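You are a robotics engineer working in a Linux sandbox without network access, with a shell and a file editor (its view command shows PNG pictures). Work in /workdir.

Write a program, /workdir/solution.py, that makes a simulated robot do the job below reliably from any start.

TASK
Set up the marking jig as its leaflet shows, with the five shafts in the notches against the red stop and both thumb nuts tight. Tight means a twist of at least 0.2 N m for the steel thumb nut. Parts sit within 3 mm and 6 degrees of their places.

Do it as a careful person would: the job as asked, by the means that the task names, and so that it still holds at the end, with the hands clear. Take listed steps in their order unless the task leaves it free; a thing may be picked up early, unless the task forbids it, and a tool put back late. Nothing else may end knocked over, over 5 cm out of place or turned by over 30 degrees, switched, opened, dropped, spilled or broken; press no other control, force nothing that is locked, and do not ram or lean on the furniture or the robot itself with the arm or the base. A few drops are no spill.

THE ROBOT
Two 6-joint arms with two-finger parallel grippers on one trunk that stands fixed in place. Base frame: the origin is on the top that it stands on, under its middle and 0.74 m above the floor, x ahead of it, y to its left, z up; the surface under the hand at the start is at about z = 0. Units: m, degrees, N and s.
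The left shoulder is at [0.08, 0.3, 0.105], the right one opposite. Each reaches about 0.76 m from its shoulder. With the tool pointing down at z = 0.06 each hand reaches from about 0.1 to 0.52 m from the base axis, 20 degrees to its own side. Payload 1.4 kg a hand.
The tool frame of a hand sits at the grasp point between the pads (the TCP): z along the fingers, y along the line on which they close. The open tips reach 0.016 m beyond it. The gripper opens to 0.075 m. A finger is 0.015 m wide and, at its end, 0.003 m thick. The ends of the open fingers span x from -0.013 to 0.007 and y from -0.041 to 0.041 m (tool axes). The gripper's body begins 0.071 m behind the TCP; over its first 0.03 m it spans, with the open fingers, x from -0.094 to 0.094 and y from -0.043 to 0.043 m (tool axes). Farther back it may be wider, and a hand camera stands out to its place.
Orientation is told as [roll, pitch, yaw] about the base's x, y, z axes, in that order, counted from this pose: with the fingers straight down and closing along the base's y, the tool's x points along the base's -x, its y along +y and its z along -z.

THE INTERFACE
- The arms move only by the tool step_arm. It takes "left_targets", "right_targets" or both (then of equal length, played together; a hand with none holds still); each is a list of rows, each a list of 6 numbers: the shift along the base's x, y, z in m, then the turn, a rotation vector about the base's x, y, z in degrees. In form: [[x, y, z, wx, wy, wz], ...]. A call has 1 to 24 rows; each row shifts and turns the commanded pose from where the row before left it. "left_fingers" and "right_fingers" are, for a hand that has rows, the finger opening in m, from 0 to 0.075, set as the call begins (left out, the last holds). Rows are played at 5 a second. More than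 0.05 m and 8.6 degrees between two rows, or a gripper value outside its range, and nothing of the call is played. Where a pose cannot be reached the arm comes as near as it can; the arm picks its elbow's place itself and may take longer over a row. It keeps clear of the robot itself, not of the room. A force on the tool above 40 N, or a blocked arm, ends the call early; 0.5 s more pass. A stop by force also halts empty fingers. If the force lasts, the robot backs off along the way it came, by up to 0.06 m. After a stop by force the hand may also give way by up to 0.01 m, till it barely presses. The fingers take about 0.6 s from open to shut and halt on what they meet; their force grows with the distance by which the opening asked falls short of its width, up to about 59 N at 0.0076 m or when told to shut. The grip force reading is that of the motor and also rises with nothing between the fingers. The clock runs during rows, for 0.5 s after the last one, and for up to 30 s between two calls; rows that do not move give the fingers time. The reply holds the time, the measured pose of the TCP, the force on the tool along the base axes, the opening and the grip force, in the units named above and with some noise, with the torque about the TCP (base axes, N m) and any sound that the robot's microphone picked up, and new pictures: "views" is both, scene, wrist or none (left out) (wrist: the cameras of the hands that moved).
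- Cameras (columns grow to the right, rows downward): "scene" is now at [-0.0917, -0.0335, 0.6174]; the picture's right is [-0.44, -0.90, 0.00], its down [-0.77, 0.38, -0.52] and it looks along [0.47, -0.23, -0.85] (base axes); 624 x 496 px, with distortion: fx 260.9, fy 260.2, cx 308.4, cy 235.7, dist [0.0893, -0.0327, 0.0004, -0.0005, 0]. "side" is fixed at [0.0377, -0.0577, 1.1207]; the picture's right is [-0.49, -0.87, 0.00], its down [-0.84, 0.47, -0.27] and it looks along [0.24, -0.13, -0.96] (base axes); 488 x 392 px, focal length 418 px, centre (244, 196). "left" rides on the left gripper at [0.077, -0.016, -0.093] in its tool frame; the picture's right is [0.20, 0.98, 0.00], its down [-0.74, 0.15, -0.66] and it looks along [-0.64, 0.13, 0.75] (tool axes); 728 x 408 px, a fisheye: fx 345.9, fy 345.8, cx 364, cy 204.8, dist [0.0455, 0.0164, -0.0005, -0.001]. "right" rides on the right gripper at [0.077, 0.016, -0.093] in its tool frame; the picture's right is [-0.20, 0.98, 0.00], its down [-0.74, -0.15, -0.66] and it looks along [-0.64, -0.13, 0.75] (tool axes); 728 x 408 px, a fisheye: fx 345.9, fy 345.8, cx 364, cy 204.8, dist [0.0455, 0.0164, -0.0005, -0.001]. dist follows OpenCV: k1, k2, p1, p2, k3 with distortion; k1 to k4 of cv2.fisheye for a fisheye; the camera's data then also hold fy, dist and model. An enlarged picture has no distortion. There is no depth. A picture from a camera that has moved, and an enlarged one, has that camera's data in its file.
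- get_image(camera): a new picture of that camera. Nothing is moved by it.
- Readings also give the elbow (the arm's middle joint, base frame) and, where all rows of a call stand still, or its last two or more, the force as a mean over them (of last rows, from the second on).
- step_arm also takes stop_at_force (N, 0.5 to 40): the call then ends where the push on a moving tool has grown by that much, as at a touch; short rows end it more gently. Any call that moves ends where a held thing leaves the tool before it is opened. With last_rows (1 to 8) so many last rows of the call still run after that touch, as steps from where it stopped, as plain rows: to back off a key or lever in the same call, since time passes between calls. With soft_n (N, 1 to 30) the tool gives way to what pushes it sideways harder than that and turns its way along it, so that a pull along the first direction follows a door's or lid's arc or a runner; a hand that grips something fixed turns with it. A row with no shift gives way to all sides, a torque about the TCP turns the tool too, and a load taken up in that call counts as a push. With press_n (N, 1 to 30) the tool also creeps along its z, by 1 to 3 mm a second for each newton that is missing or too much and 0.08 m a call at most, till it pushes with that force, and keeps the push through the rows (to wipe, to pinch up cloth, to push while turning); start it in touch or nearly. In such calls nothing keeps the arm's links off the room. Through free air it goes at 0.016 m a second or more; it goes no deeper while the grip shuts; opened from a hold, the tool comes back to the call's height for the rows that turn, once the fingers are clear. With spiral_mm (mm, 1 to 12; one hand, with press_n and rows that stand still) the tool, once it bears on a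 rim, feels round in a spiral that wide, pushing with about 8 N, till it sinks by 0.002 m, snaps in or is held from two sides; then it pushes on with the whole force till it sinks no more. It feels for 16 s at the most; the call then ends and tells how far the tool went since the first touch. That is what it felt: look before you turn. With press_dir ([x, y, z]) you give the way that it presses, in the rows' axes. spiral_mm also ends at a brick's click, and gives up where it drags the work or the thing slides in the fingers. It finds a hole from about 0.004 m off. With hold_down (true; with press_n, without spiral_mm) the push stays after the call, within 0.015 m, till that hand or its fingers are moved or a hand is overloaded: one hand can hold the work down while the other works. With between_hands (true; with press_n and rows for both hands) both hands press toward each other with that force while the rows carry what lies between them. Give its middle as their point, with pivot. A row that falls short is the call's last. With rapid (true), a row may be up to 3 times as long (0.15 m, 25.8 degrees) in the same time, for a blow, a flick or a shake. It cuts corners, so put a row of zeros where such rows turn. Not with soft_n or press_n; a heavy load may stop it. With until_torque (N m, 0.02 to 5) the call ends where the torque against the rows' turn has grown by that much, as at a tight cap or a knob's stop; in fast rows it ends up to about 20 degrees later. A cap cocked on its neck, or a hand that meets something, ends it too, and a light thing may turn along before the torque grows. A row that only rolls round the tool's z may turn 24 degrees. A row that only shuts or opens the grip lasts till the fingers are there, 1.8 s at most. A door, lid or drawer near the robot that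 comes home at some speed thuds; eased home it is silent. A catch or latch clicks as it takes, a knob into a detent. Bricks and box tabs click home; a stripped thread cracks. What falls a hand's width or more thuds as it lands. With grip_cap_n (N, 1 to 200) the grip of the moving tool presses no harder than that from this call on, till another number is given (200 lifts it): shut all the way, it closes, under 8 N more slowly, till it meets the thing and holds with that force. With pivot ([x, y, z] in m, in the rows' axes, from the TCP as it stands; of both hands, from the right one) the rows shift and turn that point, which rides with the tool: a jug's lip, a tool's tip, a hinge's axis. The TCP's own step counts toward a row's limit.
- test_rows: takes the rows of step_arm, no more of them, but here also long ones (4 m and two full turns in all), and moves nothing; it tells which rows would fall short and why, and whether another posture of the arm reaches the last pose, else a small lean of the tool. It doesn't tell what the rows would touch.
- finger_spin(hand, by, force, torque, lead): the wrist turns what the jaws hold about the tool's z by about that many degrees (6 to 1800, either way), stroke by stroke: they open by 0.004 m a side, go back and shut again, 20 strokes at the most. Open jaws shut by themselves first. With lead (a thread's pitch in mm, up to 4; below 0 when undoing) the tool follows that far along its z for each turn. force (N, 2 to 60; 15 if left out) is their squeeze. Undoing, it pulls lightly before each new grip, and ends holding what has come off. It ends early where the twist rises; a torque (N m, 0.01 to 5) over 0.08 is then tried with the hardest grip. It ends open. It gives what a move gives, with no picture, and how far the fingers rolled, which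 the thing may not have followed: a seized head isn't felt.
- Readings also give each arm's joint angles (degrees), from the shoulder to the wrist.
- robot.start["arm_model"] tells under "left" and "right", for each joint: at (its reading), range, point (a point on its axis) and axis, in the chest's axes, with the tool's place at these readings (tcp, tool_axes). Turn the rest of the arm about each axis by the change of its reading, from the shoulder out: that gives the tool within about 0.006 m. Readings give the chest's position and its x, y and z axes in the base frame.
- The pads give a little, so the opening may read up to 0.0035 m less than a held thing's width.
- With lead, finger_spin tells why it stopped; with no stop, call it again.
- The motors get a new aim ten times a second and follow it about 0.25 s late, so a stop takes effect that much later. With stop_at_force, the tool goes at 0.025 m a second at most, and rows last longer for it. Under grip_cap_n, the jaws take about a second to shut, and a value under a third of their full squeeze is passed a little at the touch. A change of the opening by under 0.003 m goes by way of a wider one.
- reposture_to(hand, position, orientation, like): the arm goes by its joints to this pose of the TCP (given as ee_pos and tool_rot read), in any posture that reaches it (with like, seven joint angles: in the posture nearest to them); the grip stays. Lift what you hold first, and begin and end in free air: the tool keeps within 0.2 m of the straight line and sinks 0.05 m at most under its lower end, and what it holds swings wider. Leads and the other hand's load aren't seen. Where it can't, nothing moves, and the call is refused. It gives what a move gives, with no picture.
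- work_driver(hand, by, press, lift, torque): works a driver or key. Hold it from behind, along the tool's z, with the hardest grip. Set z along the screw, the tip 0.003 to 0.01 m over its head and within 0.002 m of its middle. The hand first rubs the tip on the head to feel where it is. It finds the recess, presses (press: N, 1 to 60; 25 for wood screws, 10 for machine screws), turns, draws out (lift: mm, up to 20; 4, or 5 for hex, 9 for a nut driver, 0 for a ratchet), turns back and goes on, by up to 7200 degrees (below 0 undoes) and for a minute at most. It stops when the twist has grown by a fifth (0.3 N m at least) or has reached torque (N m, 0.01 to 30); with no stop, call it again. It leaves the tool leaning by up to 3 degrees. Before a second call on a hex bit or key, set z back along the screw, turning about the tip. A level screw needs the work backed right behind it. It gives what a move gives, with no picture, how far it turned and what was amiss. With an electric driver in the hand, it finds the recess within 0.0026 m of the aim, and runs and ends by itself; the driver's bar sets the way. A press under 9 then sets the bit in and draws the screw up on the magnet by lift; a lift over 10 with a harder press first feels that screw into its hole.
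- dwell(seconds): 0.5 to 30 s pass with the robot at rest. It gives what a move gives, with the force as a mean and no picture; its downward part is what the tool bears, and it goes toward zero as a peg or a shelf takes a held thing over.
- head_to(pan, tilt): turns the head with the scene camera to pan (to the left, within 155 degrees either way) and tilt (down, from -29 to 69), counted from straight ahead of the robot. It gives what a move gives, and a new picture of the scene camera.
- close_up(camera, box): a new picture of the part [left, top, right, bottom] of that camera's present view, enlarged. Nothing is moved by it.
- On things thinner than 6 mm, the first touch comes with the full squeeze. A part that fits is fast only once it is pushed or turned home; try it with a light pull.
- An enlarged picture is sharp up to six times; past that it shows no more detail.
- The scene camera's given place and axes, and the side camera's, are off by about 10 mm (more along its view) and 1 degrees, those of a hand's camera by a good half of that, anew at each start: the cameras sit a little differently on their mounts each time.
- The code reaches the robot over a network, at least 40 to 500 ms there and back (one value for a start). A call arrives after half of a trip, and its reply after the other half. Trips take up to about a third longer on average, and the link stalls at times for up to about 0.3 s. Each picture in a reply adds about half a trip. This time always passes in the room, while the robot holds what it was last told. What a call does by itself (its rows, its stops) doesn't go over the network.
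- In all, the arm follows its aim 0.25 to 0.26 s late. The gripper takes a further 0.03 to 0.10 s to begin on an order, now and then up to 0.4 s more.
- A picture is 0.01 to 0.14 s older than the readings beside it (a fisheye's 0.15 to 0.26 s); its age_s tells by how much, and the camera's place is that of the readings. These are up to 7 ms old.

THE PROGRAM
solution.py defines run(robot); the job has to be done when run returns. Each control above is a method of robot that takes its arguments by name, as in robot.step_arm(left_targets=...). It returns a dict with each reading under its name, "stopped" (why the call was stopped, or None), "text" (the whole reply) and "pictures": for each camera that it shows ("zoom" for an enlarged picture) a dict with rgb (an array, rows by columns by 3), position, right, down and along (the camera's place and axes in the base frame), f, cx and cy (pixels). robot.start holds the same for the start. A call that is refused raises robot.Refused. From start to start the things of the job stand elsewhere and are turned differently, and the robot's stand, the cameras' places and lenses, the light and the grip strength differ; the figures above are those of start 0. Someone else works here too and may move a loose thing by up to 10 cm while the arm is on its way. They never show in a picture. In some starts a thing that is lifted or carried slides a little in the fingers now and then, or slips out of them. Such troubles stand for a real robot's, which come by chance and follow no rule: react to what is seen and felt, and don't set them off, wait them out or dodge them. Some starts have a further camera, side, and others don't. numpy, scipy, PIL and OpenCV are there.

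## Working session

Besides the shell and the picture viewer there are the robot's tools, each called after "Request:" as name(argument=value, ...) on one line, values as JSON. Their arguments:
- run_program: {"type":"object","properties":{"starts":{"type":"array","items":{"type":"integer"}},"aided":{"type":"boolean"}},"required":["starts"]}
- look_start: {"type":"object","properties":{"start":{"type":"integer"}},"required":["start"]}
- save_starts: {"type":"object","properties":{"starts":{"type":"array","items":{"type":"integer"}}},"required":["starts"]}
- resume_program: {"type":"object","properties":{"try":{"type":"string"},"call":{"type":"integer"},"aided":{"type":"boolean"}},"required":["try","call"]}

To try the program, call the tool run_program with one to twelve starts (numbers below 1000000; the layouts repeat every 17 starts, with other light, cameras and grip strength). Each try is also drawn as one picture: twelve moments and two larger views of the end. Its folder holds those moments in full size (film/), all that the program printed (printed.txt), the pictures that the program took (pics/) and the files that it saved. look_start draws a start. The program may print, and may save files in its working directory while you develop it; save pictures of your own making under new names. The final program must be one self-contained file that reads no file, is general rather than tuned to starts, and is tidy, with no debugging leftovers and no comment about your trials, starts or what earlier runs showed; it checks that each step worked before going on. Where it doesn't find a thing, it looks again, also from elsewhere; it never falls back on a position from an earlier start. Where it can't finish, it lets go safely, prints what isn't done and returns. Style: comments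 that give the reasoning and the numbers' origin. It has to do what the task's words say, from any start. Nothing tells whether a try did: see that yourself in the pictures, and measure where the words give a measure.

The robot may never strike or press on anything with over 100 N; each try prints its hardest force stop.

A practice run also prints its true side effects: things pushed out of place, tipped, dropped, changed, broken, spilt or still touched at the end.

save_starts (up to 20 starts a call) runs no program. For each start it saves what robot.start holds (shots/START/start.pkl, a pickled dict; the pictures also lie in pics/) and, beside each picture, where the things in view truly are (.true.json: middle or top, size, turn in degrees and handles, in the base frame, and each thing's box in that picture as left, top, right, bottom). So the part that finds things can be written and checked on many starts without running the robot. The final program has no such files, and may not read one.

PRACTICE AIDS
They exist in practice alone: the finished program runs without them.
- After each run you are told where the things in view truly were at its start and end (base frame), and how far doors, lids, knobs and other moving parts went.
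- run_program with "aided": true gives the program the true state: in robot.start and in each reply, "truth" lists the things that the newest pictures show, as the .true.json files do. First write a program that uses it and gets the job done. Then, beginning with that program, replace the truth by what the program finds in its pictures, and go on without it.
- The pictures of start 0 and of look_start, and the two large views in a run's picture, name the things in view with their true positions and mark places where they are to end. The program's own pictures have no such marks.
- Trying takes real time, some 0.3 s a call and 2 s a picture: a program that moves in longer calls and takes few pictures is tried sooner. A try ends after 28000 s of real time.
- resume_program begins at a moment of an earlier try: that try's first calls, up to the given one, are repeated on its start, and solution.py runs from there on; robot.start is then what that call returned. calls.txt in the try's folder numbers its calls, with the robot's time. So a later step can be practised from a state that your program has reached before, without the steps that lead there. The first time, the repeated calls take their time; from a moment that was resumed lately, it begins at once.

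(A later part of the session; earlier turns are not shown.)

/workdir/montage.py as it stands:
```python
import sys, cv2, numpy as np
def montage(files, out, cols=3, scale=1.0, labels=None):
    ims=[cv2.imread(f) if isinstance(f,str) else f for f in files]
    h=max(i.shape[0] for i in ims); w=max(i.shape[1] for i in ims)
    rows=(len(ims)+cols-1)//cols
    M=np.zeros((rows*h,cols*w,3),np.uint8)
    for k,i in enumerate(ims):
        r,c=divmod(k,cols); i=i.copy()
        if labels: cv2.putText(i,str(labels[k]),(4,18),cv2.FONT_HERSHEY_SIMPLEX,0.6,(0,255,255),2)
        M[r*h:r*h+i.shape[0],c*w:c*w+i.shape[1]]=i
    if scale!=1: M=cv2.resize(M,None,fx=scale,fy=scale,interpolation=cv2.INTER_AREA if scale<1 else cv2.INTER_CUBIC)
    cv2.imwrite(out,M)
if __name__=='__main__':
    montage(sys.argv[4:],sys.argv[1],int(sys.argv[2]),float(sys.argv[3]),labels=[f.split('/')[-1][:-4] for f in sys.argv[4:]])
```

View /workdir/v/a.png

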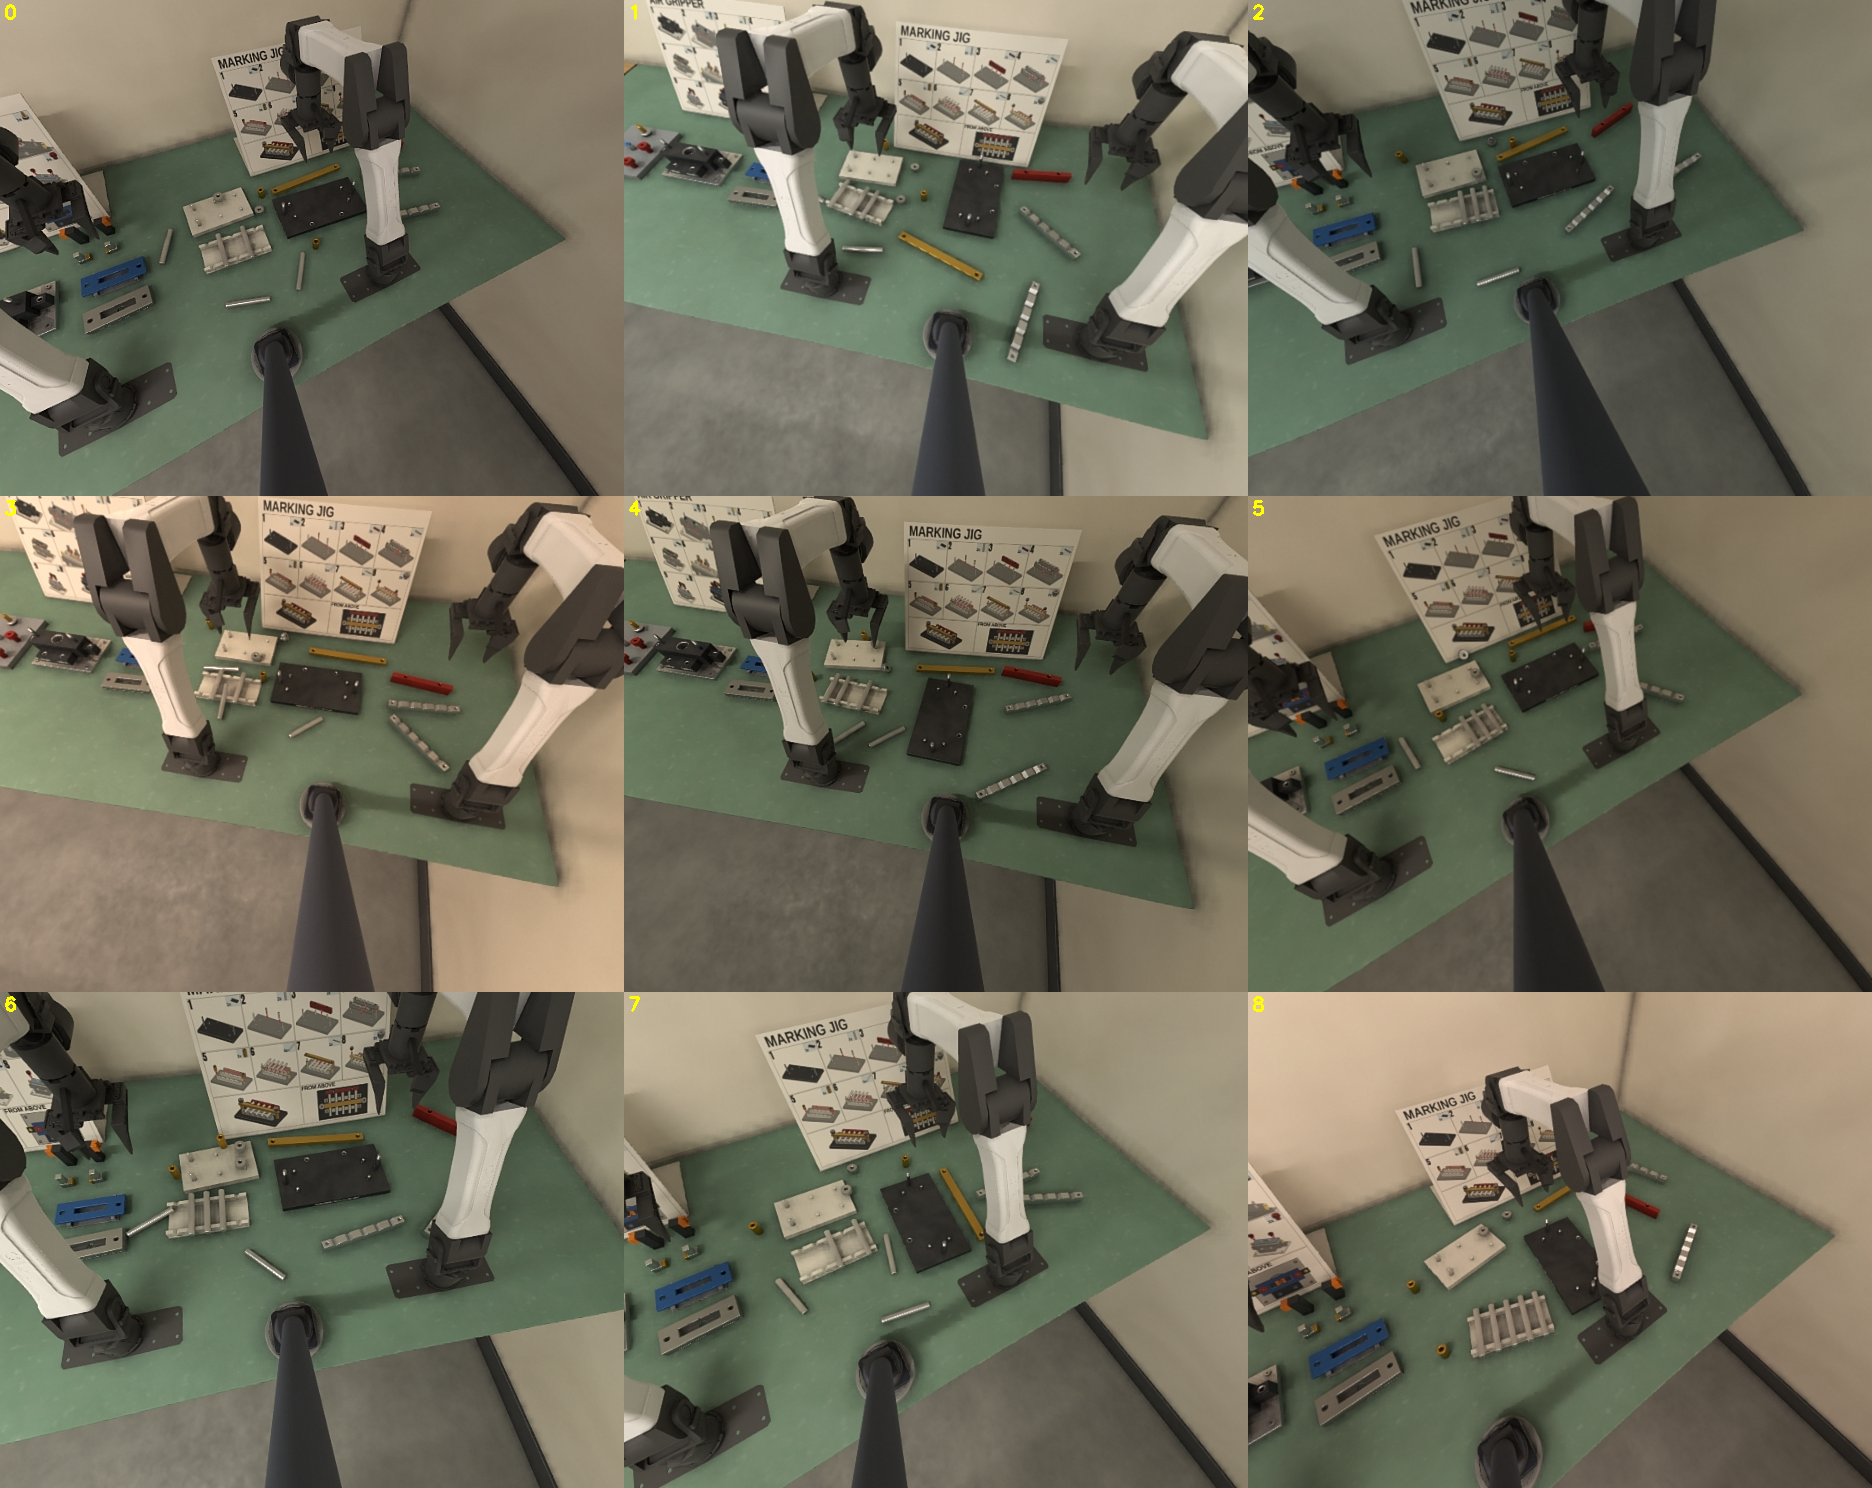

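View /workdir/v/b.png

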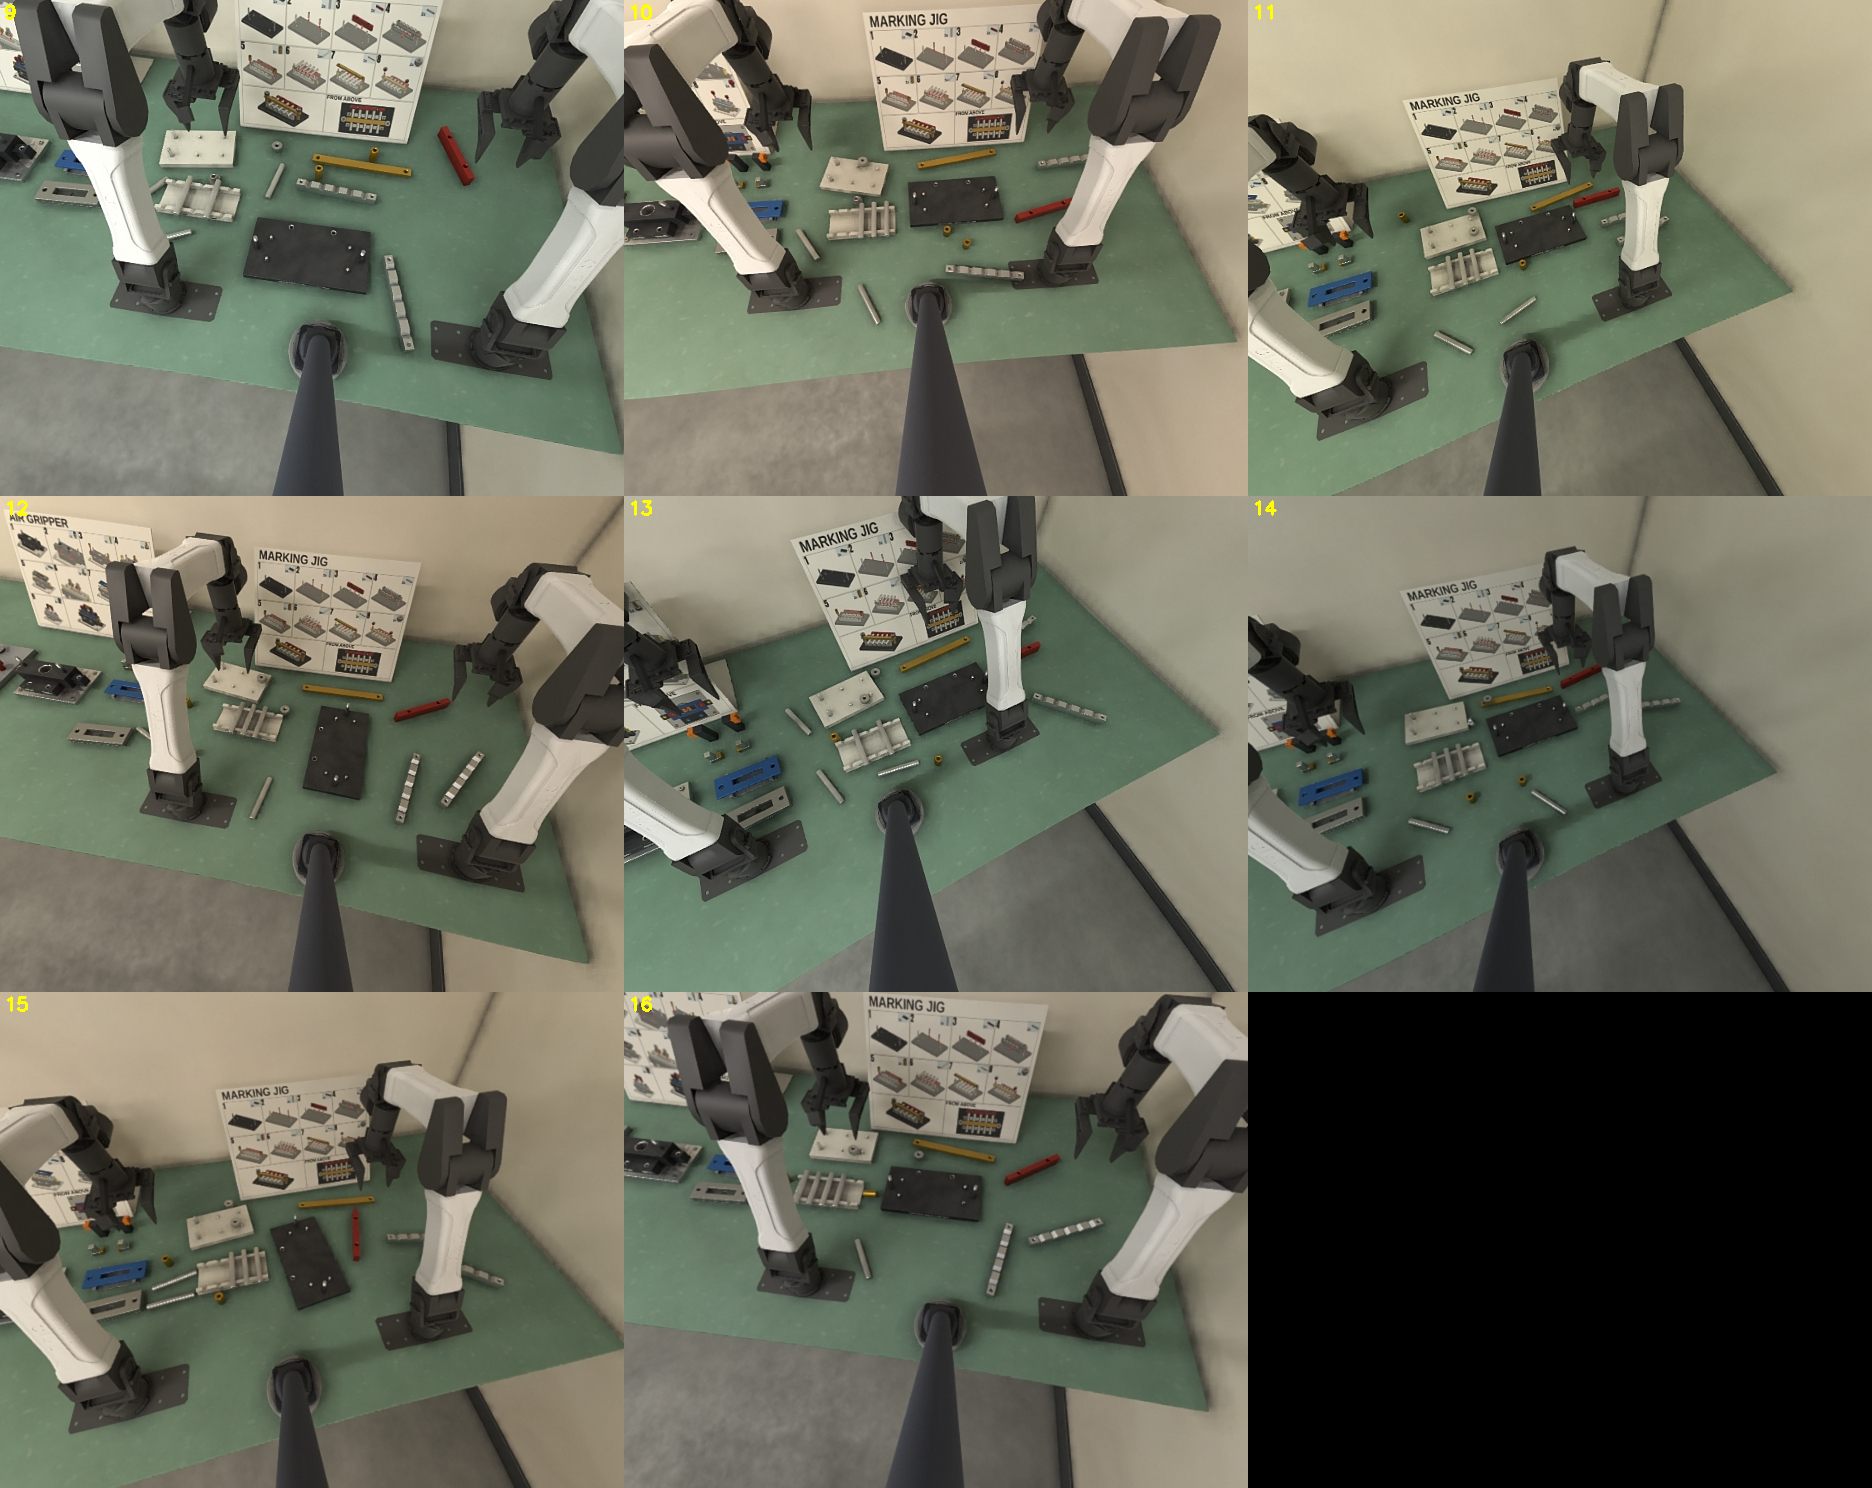

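```bash
cd /workdir; cat > solution.py <<'E'
import numpy as np, cv2
def save(r,name,key=None):
    for k,p in r['pictures'].items():
        cv2.imwrite(f'{name}_{k}.png',p['rgb'][:,:,::-1])
        print(name,k,{a:(b if a!='rgb' else b.shape) for a,b in p.items()})
def run(robot):
    print(dir(robot))
    print(robot.start.get('truth'))
    r=robot.close_up(camera='scene',box=[265,20,445,170]); save(r,'leaf'); print(r['text'])
    r=robot.close_up(camera='scene',box=[270,35,360,100]); save(r,'leaf1')
    r=robot.close_up(camera='scene',box=[355,40,445,105]); save(r,'leaf2')
    r=robot.close_up(camera='scene',box=[270,80,360,150]); save(r,'leaf3')
    r=robot.close_up(camera='scene',box=[335,95,435,170]); save(r,'leaf4')
    r=robot.close_up(camera='scene',box=[300,155,400,240]); save(r,'plate')
    r=robot.close_up(camera='scene',box=[195,140,315,230]); save(r,'trays')
    r=robot.close_up(camera='scene',box=[370,160,470,260]); save(r,'rail')
E
python3 - <<'E'
import json,glob
for s in range(17):
    th={}
    for f in glob.glob(f'shots/{s}/pics/*.true.json'):
        for t in json.load(open(f))['things']:
            th[(t['name'],tuple(t['centre']))]=t
    print('---',s)
    for k in sorted(th):
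        t=th[k]; print('  ',t['name'],t['centre'],t['yaw'],('tilt %s'%t['tilt']) if t['tilt'] else '',t['foot_top_z'][0] or '', end=';')
    print()
E
```

```text
--- 0
   brass sleeve [0.2, -0.19, 0.016] -47.0  ;   brass sleeve [0.423, -0.124, 0.016] 50.0  ;   clamp bar [0.422, -0.271, 0.006] -88.0  ;   jig plate [0.31, -0.259, 0.033] 85.0  ;   locating dowel [0.392, 0.063, 0.021] -90.0  0.004;   locating dowel [0.448, 0.063, 0.021] -90.0  0.004;   notched rail [0.176, -0.466, 0.011] -101.0  ;   notched rail [0.325, -0.51, 0.011] -111.0  ;   red stop [0.402, -0.536, 0.014] -83.0  ;   steel shaft [0.136, 0.019, 0.006] -18.0  ;   steel shaft [0.153, -0.124, 0.006] 58.0  ;   steel shaft [0.282, -0.032, 0.02] -94.0  0.014;   steel shaft [0.286, 0.032, 0.02] -94.0  0.014;   steel shaft [0.369, 0.157, 0.006] 67.0  ;   steel thumb nut [0.368, -0.097, 0.01] 133.0  ;   steel thumb nut [0.451, -0.009, 0.024] 157.0  0.014;
--- 1
   brass sleeve [0.349, 0.131, 0.016] -150.0  ;   brass sleeve [0.517, 0.293, 0.016] 12.0  ;   clamp bar [0.183, 0.054, 0.006] -108.0  ;   jig plate [0.383, -0.01, 0.033] 179.0  ;   locating dowel [0.394, 0.365, 0.021] -87.0  0.004;   locating dowel [0.449, 0.367, 0.021] -87.0  0.004;   notched rail [0.07, -0.155, 0.011] 165.0  ;   notched rail [0.305, -0.206, 0.011] 50.0  ;   red stop [0.49, -0.185, 0.014] -84.0  ;   steel shaft [0.159, 0.246, 0.006] -171.0  ;   steel shaft [0.286, 0.267, 0.02] -100.0  0.014;   steel shaft [0.291, 0.298, 0.02] -100.0  0.014;   steel shaft [0.294, 0.446, 0.006] -20.0  ;   steel shaft [0.303, 0.361, 0.02] -100.0  0.014;   steel thumb nut [0.324, 0.191, 0.01] -178.0  ;   steel thumb nut [0.448, 0.181, 0.01] 167.0  ;
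--- 2
   brass sleeve [0.456, -0.085, 0.016] -23.0  ;   brass sleeve [0.509, 0.218, 0.016] 93.0  ;   clamp bar [0.441, -0.14, 0.006] 99.0  ;   jig plate [0.325, -0.14, 0.033] -90.0  ;   locating dowel [0.392, 0.163, 0.021] -90.0  0.004;   locating dowel [0.448, 0.163, 0.021] -90.0  0.004;   notched rail [0.177, -0.208, 0.011] 115.0  ;   notched rail [0.201, -0.474, 0.011] 103.0  ;   red stop [0.435, -0.396, 0.014] 110.0  ;   steel shaft [0.089, 0.067, 0.006] -1.0  ;   steel shaft [0.182, 0.238, 0.006] -93.0  ;   steel shaft [0.287, 0.036, 0.02] -95.0  0.014;   steel shaft [0.29, 0.068, 0.02] -95.0  0.014;   steel shaft [0.293, 0.1, 0.02] -95.0  0.014;   steel thumb nut [0.381, 0.039, 0.024] 57.0  0.014;   steel thumb nut [0.488, -0.029, 0.01] 55.0 tilt 180 ;
--- 3
   brass sleeve [0.331, 0.217, 0.016] 122.0  ;   brass sleeve [0.5, 0.428, 0.016] 71.0  ;   clamp bar [0.452, -0.012, 0.006] -92.0  ;   jig plate [0.325, 0.06, 0.033] -90.0  ;   locating dowel [0.406, 0.352, 0.021] -90.0  0.004;   locating dowel [0.462, 0.352, 0.021] -90.0  0.004;   notched rail [0.198, -0.213, 0.011] 46.0  ;   notched rail [0.305, -0.228, 0.011] -87.0  ;   red stop [0.381, -0.224, 0.014] -98.0  ;   steel shaft [0.198, 0.071, 0.006] -139.0  ;   steel shaft [0.232, 0.305, 0.018] 93.0 tilt 16 -0.001;   steel shaft [0.28, 0.273, 0.02] -90.0  0.014;   steel shaft [0.28, 0.337, 0.02] -90.0  0.014;   steel shaft [0.346, 0.347, 0.006] -173.0  ;   steel thumb nut [0.389, 0.252, 0.024] 170.0  0.014;   steel thumb nut [0.492, 0.19, 0.011] -105.0 tilt 56 -0.007;
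--- 4
   brass sleeve [0.322, 0.437, 0.016] -153.0  ;   brass sleeve [0.502, 0.336, 0.016] -37.0  ;   clamp bar [0.431, 0.037, 0.006] -83.0  ;   jig plate [0.257, 0.047, 0.033] 178.0  ;   locating dowel [0.398, 0.398, 0.021] -82.0  0.004;   locating dowel [0.453, 0.405, 0.021] -82.0  0.004;   notched rail [0.114, -0.139, 0.011] -56.0  ;   notched rail [0.346, -0.199, 0.011] 113.0  ;   red stop [0.438, -0.18, 0.014] -96.0  ;   steel shaft [0.169, 0.283, 0.006] 49.0  ;   steel shaft [0.178, 0.179, 0.006] -139.0  ;   steel shaft [0.283, 0.269, 0.02] -94.0  0.014;   steel shaft [0.288, 0.333, 0.02] -94.0  0.014;   steel shaft [0.29, 0.365, 0.02] -94.0  0.014;   steel thumb nut [0.395, 0.243, 0.011] 149.0 tilt 59 -0.009;   steel thumb nut [0.469, 0.29, 0.024] 98.0  0.014;
--- 5
   brass sleeve [0.346, 0.071, 0.016] -83.0  ;   brass sleeve [0.436, -0.177, 0.016] -69.0  ;   clamp bar [0.486, -0.304, 0.006] 90.0  ;   jig plate [0.325, -0.24, 0.033] -90.0  ;   locating dowel [0.397, 0.065, 0.021] -89.0  0.004;   locating dowel [0.453, 0.065, 0.021] -89.0  0.004;   notched rail [0.146, -0.447, 0.011] -143.0  ;   notched rail [0.344, -0.478, 0.011] -95.0  ;   red stop [0.407, -0.496, 0.014] -106.0  ;   steel shaft [0.115, -0.026, 0.006] 136.0  ;   steel shaft [0.266, 0.023, 0.02] -85.0  0.014;   steel shaft [0.269, -0.008, 0.02] -85.0  0.014;   steel shaft [0.272, -0.04, 0.02] -85.0  0.014;   steel shaft [0.291, 0.172, 0.006] 98.0  ;   steel thumb nut [0.422, -0.059, 0.024] -32.0  0.014;   steel thumb nut [0.512, -0.056, 0.015] -22.0 tilt 122 -0.003;
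--- 6
   brass sleeve [0.399, 0.205, 0.016] -111.0  ;   brass sleeve [0.456, 0.092, 0.03] -124.0  0.014;   clamp bar [0.438, -0.128, 0.006] -97.0  ;   jig plate [0.325, -0.14, 0.033] -90.0  ;   locating dowel [0.371, 0.164, 0.021] -86.0  0.004;   locating dowel [0.427, 0.168, 0.021] -86.0  0.004;   notched rail [0.168, -0.174, 0.011] 99.0  ;   notched rail [0.197, -0.37, 0.011] -51.0  ;   red stop [0.418, -0.447, 0.014] -137.0  ;   steel shaft [0.143, 0.037, 0.006] 133.0  ;   steel shaft [0.277, 0.108, 0.02] -92.0  0.014;   steel shaft [0.278, 0.14, 0.02] -92.0  0.014;   steel shaft [0.279, 0.172, 0.02] -92.0  0.014;   steel shaft [0.284, 0.258, 0.009] -157.0 tilt 24 -0.002;   steel thumb nut [0.387, 0.057, 0.024] 145.0  0.014;   steel thumb nut [0.435, 0.053, 0.024] 94.0  0.014;
--- 7
   brass sleeve [0.414, 0.141, 0.016] -34.0  ;   brass sleeve [0.443, -0.247, 0.016] -65.0  ;   clamp bar [0.265, -0.315, 0.006] 175.0  ;   jig plate [0.264, -0.208, 0.033] -4.0  ;   locating dowel [0.388, 0.066, 0.021] -92.0  0.004;   locating dowel [0.444, 0.065, 0.021] -92.0  0.004;   notched rail [0.175, -0.497, 0.011] 65.0  ;   notched rail [0.255, -0.447, 0.011] -93.0  ;   red stop [0.412, -0.555, 0.014] 95.0  ;   steel shaft [0.082, -0.075, 0.006] 171.0  ;   steel shaft [0.218, -0.099, 0.006] -103.0  ;   steel shaft [0.225, 0.116, 0.006] 108.0  ;   steel shaft [0.28, -0.059, 0.02] -90.0  0.014;   steel shaft [0.28, 0.005, 0.02] -90.0  0.014;   steel thumb nut [0.416, -0.074, 0.024] 172.0  0.014;   steel thumb nut [0.486, -0.113, 0.01] -153.0  ;
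--- 8
   brass sleeve [0.217, 0.031, 0.016] 120.0  ;   brass sleeve [0.393, 0.035, 0.016] -128.0  ;   clamp bar [0.46, -0.436, 0.006] -83.0  ;   jig plate [0.25, -0.298, 0.033] 175.0  ;   locating dowel [0.377, -0.047, 0.021] -79.0  0.004;   locating dowel [0.432, -0.037, 0.021] -79.0  0.004;   notched rail [0.108, -0.542, 0.011] 117.0  ;   notched rail [0.399, -0.673, 0.011] 19.0  ;   red stop [0.305, -0.556, 0.014] 18.0  ;   steel shaft [0.173, -0.164, 0.02] -107.0  0.014;   steel shaft [0.182, -0.133, 0.02] -107.0  0.014;   steel shaft [0.192, -0.102, 0.02] -107.0  0.014;   steel shaft [0.201, -0.072, 0.02] -107.0  0.014;   steel shaft [0.211, -0.041, 0.02] -107.0  0.014;   steel thumb nut [0.441, -0.162, 0.024] 81.0  0.014;   steel thumb nut [0.468, -0.243, 0.01] -155.0  ;
--- 9
   brass sleeve [0.395, 0.054, 0.016] -100.0  ;   brass sleeve [0.468, -0.068, 0.016] -68.0  ;   clamp bar [0.436, -0.042, 0.006] 87.0  ;   jig plate [0.188, 0.045, 0.033] -90.0  ;   locating dowel [0.387, 0.401, 0.021] -80.0  0.004;   locating dowel [0.442, 0.411, 0.021] -80.0  0.004;   notched rail [0.117, -0.136, 0.011] 14.0  ;   notched rail [0.35, 0.009, 0.011] -95.0  ;   red stop [0.495, -0.257, 0.014] 21.0  ;   steel shaft [0.18, 0.344, 0.006] -154.0  ;   steel shaft [0.28, 0.273, 0.02] -90.0  0.014;   steel shaft [0.28, 0.337, 0.02] -90.0  0.014;   steel shaft [0.285, 0.421, 0.006] -123.0 tilt 7 -0.001;   steel shaft [0.361, 0.151, 0.006] -100.0  ;   steel thumb nut [0.342, 0.289, 0.01] 173.0 tilt 180 ;   steel thumb nut [0.456, 0.165, 0.01] -30.0  ;
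--- 10
   brass sleeve [0.143, -0.105, 0.016] 101.0  ;   brass sleeve [0.182, -0.06, 0.016] 30.0  ;   clamp bar [0.417, -0.115, 0.006] -82.0  ;   jig plate [0.275, -0.09, 0.033] -90.0  ;   locating dowel [0.365, 0.24, 0.021] -103.0  0.004;   locating dowel [0.419, 0.227, 0.021] -103.0  0.004;   notched rail [0.068, -0.136, 0.011] -100.0  ;   notched rail [0.373, -0.428, 0.011] 94.0  ;   red stop [0.222, -0.321, 0.014] -77.0  ;   steel shaft [0.021, 0.136, 0.006] -63.0  ;   steel shaft [0.18, 0.287, 0.006] 124.0  ;   steel shaft [0.229, 0.155, 0.02] -90.0 tilt 1 0.014;   steel shaft [0.23, 0.091, 0.02] -90.0  0.014;   steel shaft [0.23, 0.123, 0.02] -90.0  0.014;   steel thumb nut [0.298, 0.17, 0.01] 0.0 tilt 180 ;   steel thumb nut [0.413, 0.153, 0.024] -27.0  0.014;
--- 11
   brass sleeve [0.235, -0.061, 0.016] 166.0  ;   brass sleeve [0.516, 0.226, 0.016] -137.0  ;   clamp bar [0.44, -0.257, 0.006] 98.0  ;   jig plate [0.325, -0.14, 0.033] -90.0  ;   locating dowel [0.38, 0.157, 0.021] -88.0  0.004;   locating dowel [0.436, 0.159, 0.021] -88.0  0.004;   notched rail [0.223, -0.429, 0.011] 97.0  ;   notched rail [0.288, -0.415, 0.011] -90.0  ;   red stop [0.389, -0.357, 0.014] -90.0  ;   steel shaft [0.106, 0.141, 0.006] -45.0  ;   steel shaft [0.125, -0.016, 0.006] 17.0  ;   steel shaft [0.28, 0.059, 0.02] -90.0  0.014;   steel shaft [0.28, 0.091, 0.02] -90.0  0.014;   steel shaft [0.28, 0.123, 0.02] -90.0  0.014;   steel thumb nut [0.385, 0.041, 0.024] 92.0  0.014;   steel thumb nut [0.46, 0.031, 0.024] 10.0  0.014;
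--- 12
   brass sleeve [0.18, 0.344, 0.016] -29.0  ;   brass sleeve [0.323, 0.414, 0.016] -122.0  ;   clamp bar [0.453, 0.004, 0.006] -88.0  ;   jig plate [0.265, -0.009, 0.033] -1.0  ;   locating dowel [0.413, 0.371, 0.021] -98.0  0.004;   locating dowel [0.468, 0.363, 0.021] -98.0  0.004;   notched rail [0.194, -0.181, 0.011] 166.0  ;   notched rail [0.24, -0.304, 0.011] -33.0  ;   red stop [0.428, -0.22, 0.014] -60.0  ;   steel shaft [0.105, 0.148, 0.006] 82.0  ;   steel shaft [0.204, 0.46, 0.006] -26.0 tilt 97 -0.001;   steel shaft [0.297, 0.205, 0.02] -92.0  0.014;   steel shaft [0.298, 0.237, 0.02] -92.0  0.014;   steel shaft [0.299, 0.269, 0.02] -92.0  0.014;   steel thumb nut [0.353, 0.151, 0.01] 173.0  ;   steel thumb nut [0.442, 0.24, 0.024] -70.0  0.014;
--- 13
   brass sleeve [0.074, -0.129, 0.016] 122.0  ;   brass sleeve [0.239, 0.072, 0.016] 20.0  ;   clamp bar [0.376, -0.273, 0.006] -87.0  ;   jig plate [0.225, -0.24, 0.033] -90.0  ;   locating dowel [0.309, 0.064, 0.021] -84.0  0.004;   locating dowel [0.365, 0.07, 0.021] -84.0  0.004;   notched rail [0.055, -0.497, 0.011] -139.0  ;   notched rail [0.334, -0.516, 0.011] -75.0  ;   red stop [0.26, -0.471, 0.014] 90.0  ;   steel shaft [0.102, -0.037, 0.006] 172.0  ;   steel shaft [0.132, 0.122, 0.006] 106.0 tilt 44 -0.002;   steel shaft [0.186, -0.038, 0.02] -91.0  0.014;   steel shaft [0.187, 0.026, 0.02] -91.0  0.014;   steel shaft [0.331, 0.143, 0.006] -70.0  ;   steel thumb nut [0.308, -0.032, 0.024] 174.0  0.014;   steel thumb nut [0.385, -0.09, 0.01] -29.0  ;
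--- 14
   brass sleeve [0.16, -0.056, 0.016] -115.0  ;   brass sleeve [0.168, 0.073, 0.016] 161.0  ;   clamp bar [0.445, -0.135, 0.006] -96.0  ;   jig plate [0.325, -0.14, 0.033] -90.0  ;   locating dowel [0.417, 0.176, 0.021] -95.0  0.004;   locating dowel [0.473, 0.171, 0.021] -95.0  0.004;   notched rail [0.245, -0.505, 0.011] 76.0  ;   notched rail [0.324, -0.371, 0.011] -83.0  ;   red stop [0.442, -0.363, 0.014] 98.0  ;   steel shaft [0.087, -0.099, 0.006] 124.0  ;   steel shaft [0.146, 0.177, 0.006] -38.0  ;   steel shaft [0.28, 0.073, 0.02] -90.0  0.014;   steel shaft [0.28, 0.105, 0.02] -90.0  0.014;   steel shaft [0.28, 0.137, 0.02] -90.0  0.014;   steel thumb nut [0.398, 0.023, 0.012] -26.0 tilt 65 -0.009;   steel thumb nut [0.453, -0.044, 0.022] -153.0  0.012;
--- 15
   brass sleeve [0.212, 0.135, 0.016] -164.0  ;   brass sleeve [0.343, 0.26, 0.016] 75.0  ;   clamp bar [0.452, -0.215, 0.006] 84.0  ;   jig plate [0.278, -0.084, 0.033] 8.0  ;   locating dowel [0.401, 0.186, 0.021] -83.0  0.004;   locating dowel [0.457, 0.193, 0.021] -83.0  0.004;   notched rail [0.167, -0.448, 0.011] -130.0  ;   notched rail [0.272, -0.398, 0.011] -100.0  ;   red stop [0.323, -0.231, 0.014] -17.0  ;   steel shaft [0.238, 0.246, 0.006] 5.0  ;   steel shaft [0.28, 0.041, 0.02] -90.0  0.014;   steel shaft [0.28, 0.073, 0.02] -90.0  0.014;   steel shaft [0.28, 0.105, 0.02] -90.0  0.014;   steel shaft [0.29, 0.242, 0.006] -166.0  ;   steel thumb nut [0.423, 0.087, 0.024] 122.0  0.014;   steel thumb nut [0.511, 0.104, 0.01] 43.0  ;
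--- 16
   brass sleeve [0.301, 0.219, 0.009] 5.0 tilt 90 -0.002;   brass sleeve [0.314, 0.438, 0.016] 4.0  ;   clamp bar [0.475, 0.023, 0.006] -98.0  ;   jig plate [0.325, 0.06, 0.033] -90.0  ;   locating dowel [0.422, 0.382, 0.021] -88.0  0.004;   notched rail [0.167, -0.115, 0.011] 167.0  ;   notched rail [0.253, -0.262, 0.011] -65.0  ;   peg board [0.452, 0.325, 0.011] -88.0  ;   red stop [0.43, -0.191, 0.014] 125.0  ;   steel shaft [0.125, 0.193, 0.006] 120.0  ;   steel shaft [0.289, 0.388, 0.02] -88.0  0.014;   steel shaft [0.29, 0.356, 0.02] -88.0  0.014;   steel shaft [0.291, 0.324, 0.02] -88.0  0.014;   steel shaft [0.292, 0.292, 0.02] -88.0  0.014;   steel thumb nut [0.421, 0.289, 0.024] 91.0  0.014;   steel thumb nut [0.439, 0.114, 0.01] 132.0  ;
```

Request:
run_program(starts=[1], aided=true)

```text
start 1: the program ran to its end; ended at 5 s after 8 calls; force stops 0; side effects: none; picture: runs/002_start1/film.png
truly, at the start (base frame, m): jig plate middle [0.383, -0.01, 0.033], turned 179.0 degrees; locating dowel middle [0.394, 0.365, 0.021], turned -87.0 degrees; brass sleeve middle [0.349, 0.131, 0.016], turned -150.0 degrees; notched rail middle [0.07, -0.155, 0.011], turned 165.0 degrees; locating dowel middle [0.449, 0.367, 0.021], turned -87.0 degrees; brass sleeve middle [0.517, 0.293, 0.016], turned 12.0 degrees; notched rail middle [0.305, -0.206, 0.011], turned 50.0 degrees; red stop middle [0.49, -0.185, 0.014], turned -84.0 degrees; clamp bar middle [0.183, 0.054, 0.006], turned -108.0 degrees; steel shaft middle [0.303, 0.361, 0.02], turned -100.0 degrees; steel shaft middle [0.294, 0.446, 0.006], turned -20.0 degrees; steel shaft middle [0.291, 0.298, 0.02], turned -100.0 degrees; steel shaft middle [0.286, 0.267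, 0.02], turned -100.0 degrees; steel shaft middle [0.159, 0.246, 0.006], turned -171.0 degrees; steel thumb nut middle [0.324, 0.191, 0.01], turned -178.0 degrees; steel thumb nut middle [0.448, 0.181, 0.01], turned 167.0 degrees
truly, at the end (base frame, m): jig plate middle [0.383, -0.01, 0.033], turned 179.0 degrees; locating dowel middle [0.394, 0.365, 0.021], turned -87.0 degrees; brass sleeve middle [0.349, 0.131, 0.016], turned -150.0 degrees; notched rail middle [0.07, -0.155, 0.011], turned 165.0 degrees; locating dowel middle [0.449, 0.367, 0.021], turned -87.0 degrees; brass sleeve middle [0.517, 0.293, 0.016], turned 12.0 degrees; notched rail middle [0.305, -0.206, 0.011], turned 50.0 degrees; red stop middle [0.49, -0.185, 0.014], turned -84.0 degrees; clamp bar middle [0.183, 0.054, 0.006], turned -108.0 degrees; steel shaft middle [0.303, 0.361, 0.02], turned -100.0 degrees; steel shaft middle [0.294, 0.446, 0.006], turned -20.0 degrees; steel shaft middle [0.291, 0.298, 0.02], turned -100.0 degrees; steel shaft middle [0.286, 0.267, 0.02], turned -100.0 degrees; steel shaft middle [0.159, 0.246, 0.006], turned -171.0 degrees; steel thumb nut middle [0.324, 0.191, 0.01], turned -178.0 degrees; steel thumb nut middle [0.448, 0.181, 0.01], turned 167.0 degrees
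: 'steel thumb nut', 'centre': [0.324, 0.191, 0.01], 'size': [0.026, 0.026, 0.019], 'yaw': -178.0, 'tilt': 0, 'foot_top_z': [0.0, 0.019]}, {'name': 'steel thumb nut', 'centre': [0.448, 0.181, 0.01], 'size': [0.026, 0.026, 0.019], 'yaw': 167.0, 'tilt': 0, 'foot_top_z': [0.0, 0.019]}]
leaf zoom {'position': array([-0.0896,  0.0153,  0.6135]), 'right': array([ 0.2126, -0.9771,  0.    ]), 'down': array([-0.8592, -0.1869, -0.4763]), 'along': array([ 0.4654,  0.1013, -0.8793]), 'f': 890.5, 'cx': 155.2, 'cy': 720.0, 'age_s': 0.029, 'rgb': (497, 624, 3)}
3.48 times; it has an f, cx and cy of its own
leaf1 zoom {'position': array([-0.0896,  0.0153,  0.6135]), 'right': array([ 0.2126, -0.9771,  0.    ]), 'down': array([-0.8592, -0.1869, -0.4763]), 'along': array([ 0.4654,  0.1013, -0.8793]), 'f': 1817.6, 'cx': 266.0, 'cy': 1407.3, 'age_s': 0.031, 'rgb': (497, 624, 3)}
leaf2 zoom {'position': array([-0.0896,  0.0153,  0.6135]), 'right': array([ 0.2126, -0.9771,  0.    ]), 'down': array([-0.8592, -0.1869, -0.4763]), 'along': array([ 0.4654,  0.1013, -0.8793]), 'f': 1836.6, 'cx': -321.9, 'cy': 1379.3, 'age_s': 0.023, 'rgb': (497, 624, 3)}
leaf3 zoom {'position': array([-0.0896,  0.0153,  0.6135]), 'right': array([ 0.2126, -0.9771,  0.    ]), 'down': array([-0.8592, -0.1869, -0.4763]), 'along': array([ 0.4654,  0.1013, -0.8793]), 'f': 1795.5, 'cx': 266.2, 'cy': 1079.2, 'age_s': 0.038, 'rgb': (497, 624, 3)}
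leaf4 zoom {'position': array([-0.0896,  0.0153,  0.6135]), 'right': array([ 0.2126, -0.9771,  0.    ]), 'down': array([-0.8592, -0.1869, -0.4763]), 'along': array([ 0.4654,  0.1013, -0.8793]), 'f': 1635.5, 'cx': -166.4, 'cy': 894.5, 'age_s': 0.039, 'rgb': (497, 624, 3)}
plate zoom {'position': array([-0.0896,  0.0153,  0.6135]), 'right': array([ 0.2126, -0.9771,  0.    ]), 'down': array([-0.8592, -0.1869, -0.4763]), 'along': array([ 0.4654,  0.1013, -0.8793]), 'f': 1503.3, 'cx': 70.4, 'cy': 471.2, 'age_s': 0.021, 'rgb': (497, 624, 3)}
trays zoom {'position': array([-0.0896,  0.0153,  0.6135]), 'right': array([ 0.2126, -0.9771,  0.    ]), 'down': array([-0.8592, -0.1869, -0.4763]), 'along': array([ 0.4654,  0.1013, -0.8793]), 'f': 1351.9, 'cx': 588.9, 'cy': 513.6, 'age_s': 0.043, 'rgb': (497, 624, 3)}
rail zoom {'position': array([-0.0896,  0.0153,  0.6135]), 'right': array([ 0.2126, -0.9771,  0.    ]), 'down': array([-0.8592, -0.1869, -0.4763]), 'along': array([ 0.4654,  0.1013, -0.8793]), 'f': 1281.0, 'cx': -233.3, 'cy': 375.4, 'age_s': 0.025, 'rgb': (497, 624, 3)}
```

```bash
cd /workdir; ls -R runs/002_start1 | head -60; head -c 1200 runs/002_start1/printed.txt; cat runs/002_start1/calls.txt; d=runs/002_start1; python3 montage.py v/a.png 2 1.5 $d/leaf1_zoom.png $d/leaf2_zoom.png $d/leaf3_zoom.png $d/leaf4_zoom.png;  python3 montage.py v/b.png 2 1.5 $d/leaf_zoom.png $d/plate_zoom.png $d/trays_zoom.png $d/rail_zoom.png
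```

```text
runs/002_start1:
calls.txt
film
film.png
leaf1_zoom.png
leaf2_zoom.png
leaf3_zoom.png
leaf4_zoom.png
leaf_zoom.png
pics
plate_zoom.png
printed.txt
rail_zoom.png
solution.py
trays_zoom.png

runs/002_start1/film:
00_0s.png
01_0s.png
02_0s.png
03_0s.png
04_0s.png
05_0s.png
06_5s.png
07_5s.png
08_5s.png
09_5s.png
10_5s.png
11_5s.png

runs/002_start1/pics:
000_left.json
000_left.png
000_right.json
000_right.png
000_scene.json
000_scene.png
000_side.json
000_side.png
001_zoom.json
001_zoom.png
002_zoom.json
002_zoom.png
003_zoom.json
003_zoom.png
004_zoom.json
004_zoom.png
005_zoom.json
005_zoom.png
006_zoom.json
006_zoom.png
007_zoom.json
007_zoom.png
008_zoom.json
008_zoom.png
['Refused', '__class__', '__delattr__', '__dict__', '__dir__', '__doc__', '__eq__', '__firstlineno__', '__format__', '__ge__', '__getattr__', '__getattribute__', '__getstate__', '__gt__', '__hash__', '__init__', '__init_subclass__', '__le__', '__lt__', '__module__', '__ne__', '__new__', '__reduce__', '__reduce_ex__', '__repr__', '__setattr__', '__sizeof__', '__static_attributes__', '__str__', '__subclasshook__', '__weakref__', '_answer', '_n', 'start']
[{'name': 'jig plate', 'centre': [0.383, -0.01, 0.033], 'size': [0.244, 0.134, 0.066], 'yaw': 179.0, 'tilt': 0, 'foot_top_z': [0.0, 0.066]}, {'name': 'locating dowel', 'centre': [0.394, 0.365, 0.021], 'size': [0.008, 0.008, 0.034], 'yaw': -87.0, 'tilt': 0, 'foot_top_z': [0.004, 0.038]}, {'name': 'brass sleeve', 'centre': [0.349, 0.131, 0.016], 'size': [0.018, 0.018, 0.031], 'yaw': -150.0, 'tilt': 0, 'foot_top_z': [0.0, 0.031]}, {'name': 'notched rail', 'centre': [0.07, -0.155, 0.011], 'size': [0.18, 0.016, 0.022], 'yaw': 165.0, 'tilt': 0, 'foot_top_z': [0.0, 0.022]}, {'name': 'locating dowel', 'centre': [0.449, 0.367, 0.021], 'size': [0.008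, 0.008, 0.034], 'yaw': -87.0, 'tilt': 0, 'foot_top_z': [0.004, 0.038]}, {'name': 'brass sleeve1 0.2 s close_up
2 0.8 s close_up
3 1.4 s close_up
4 2.0 s close_up
5 2.6 s close_up
6 3.2 s close_up
7 3.8 s close_up
8 4.4 s close_up
```

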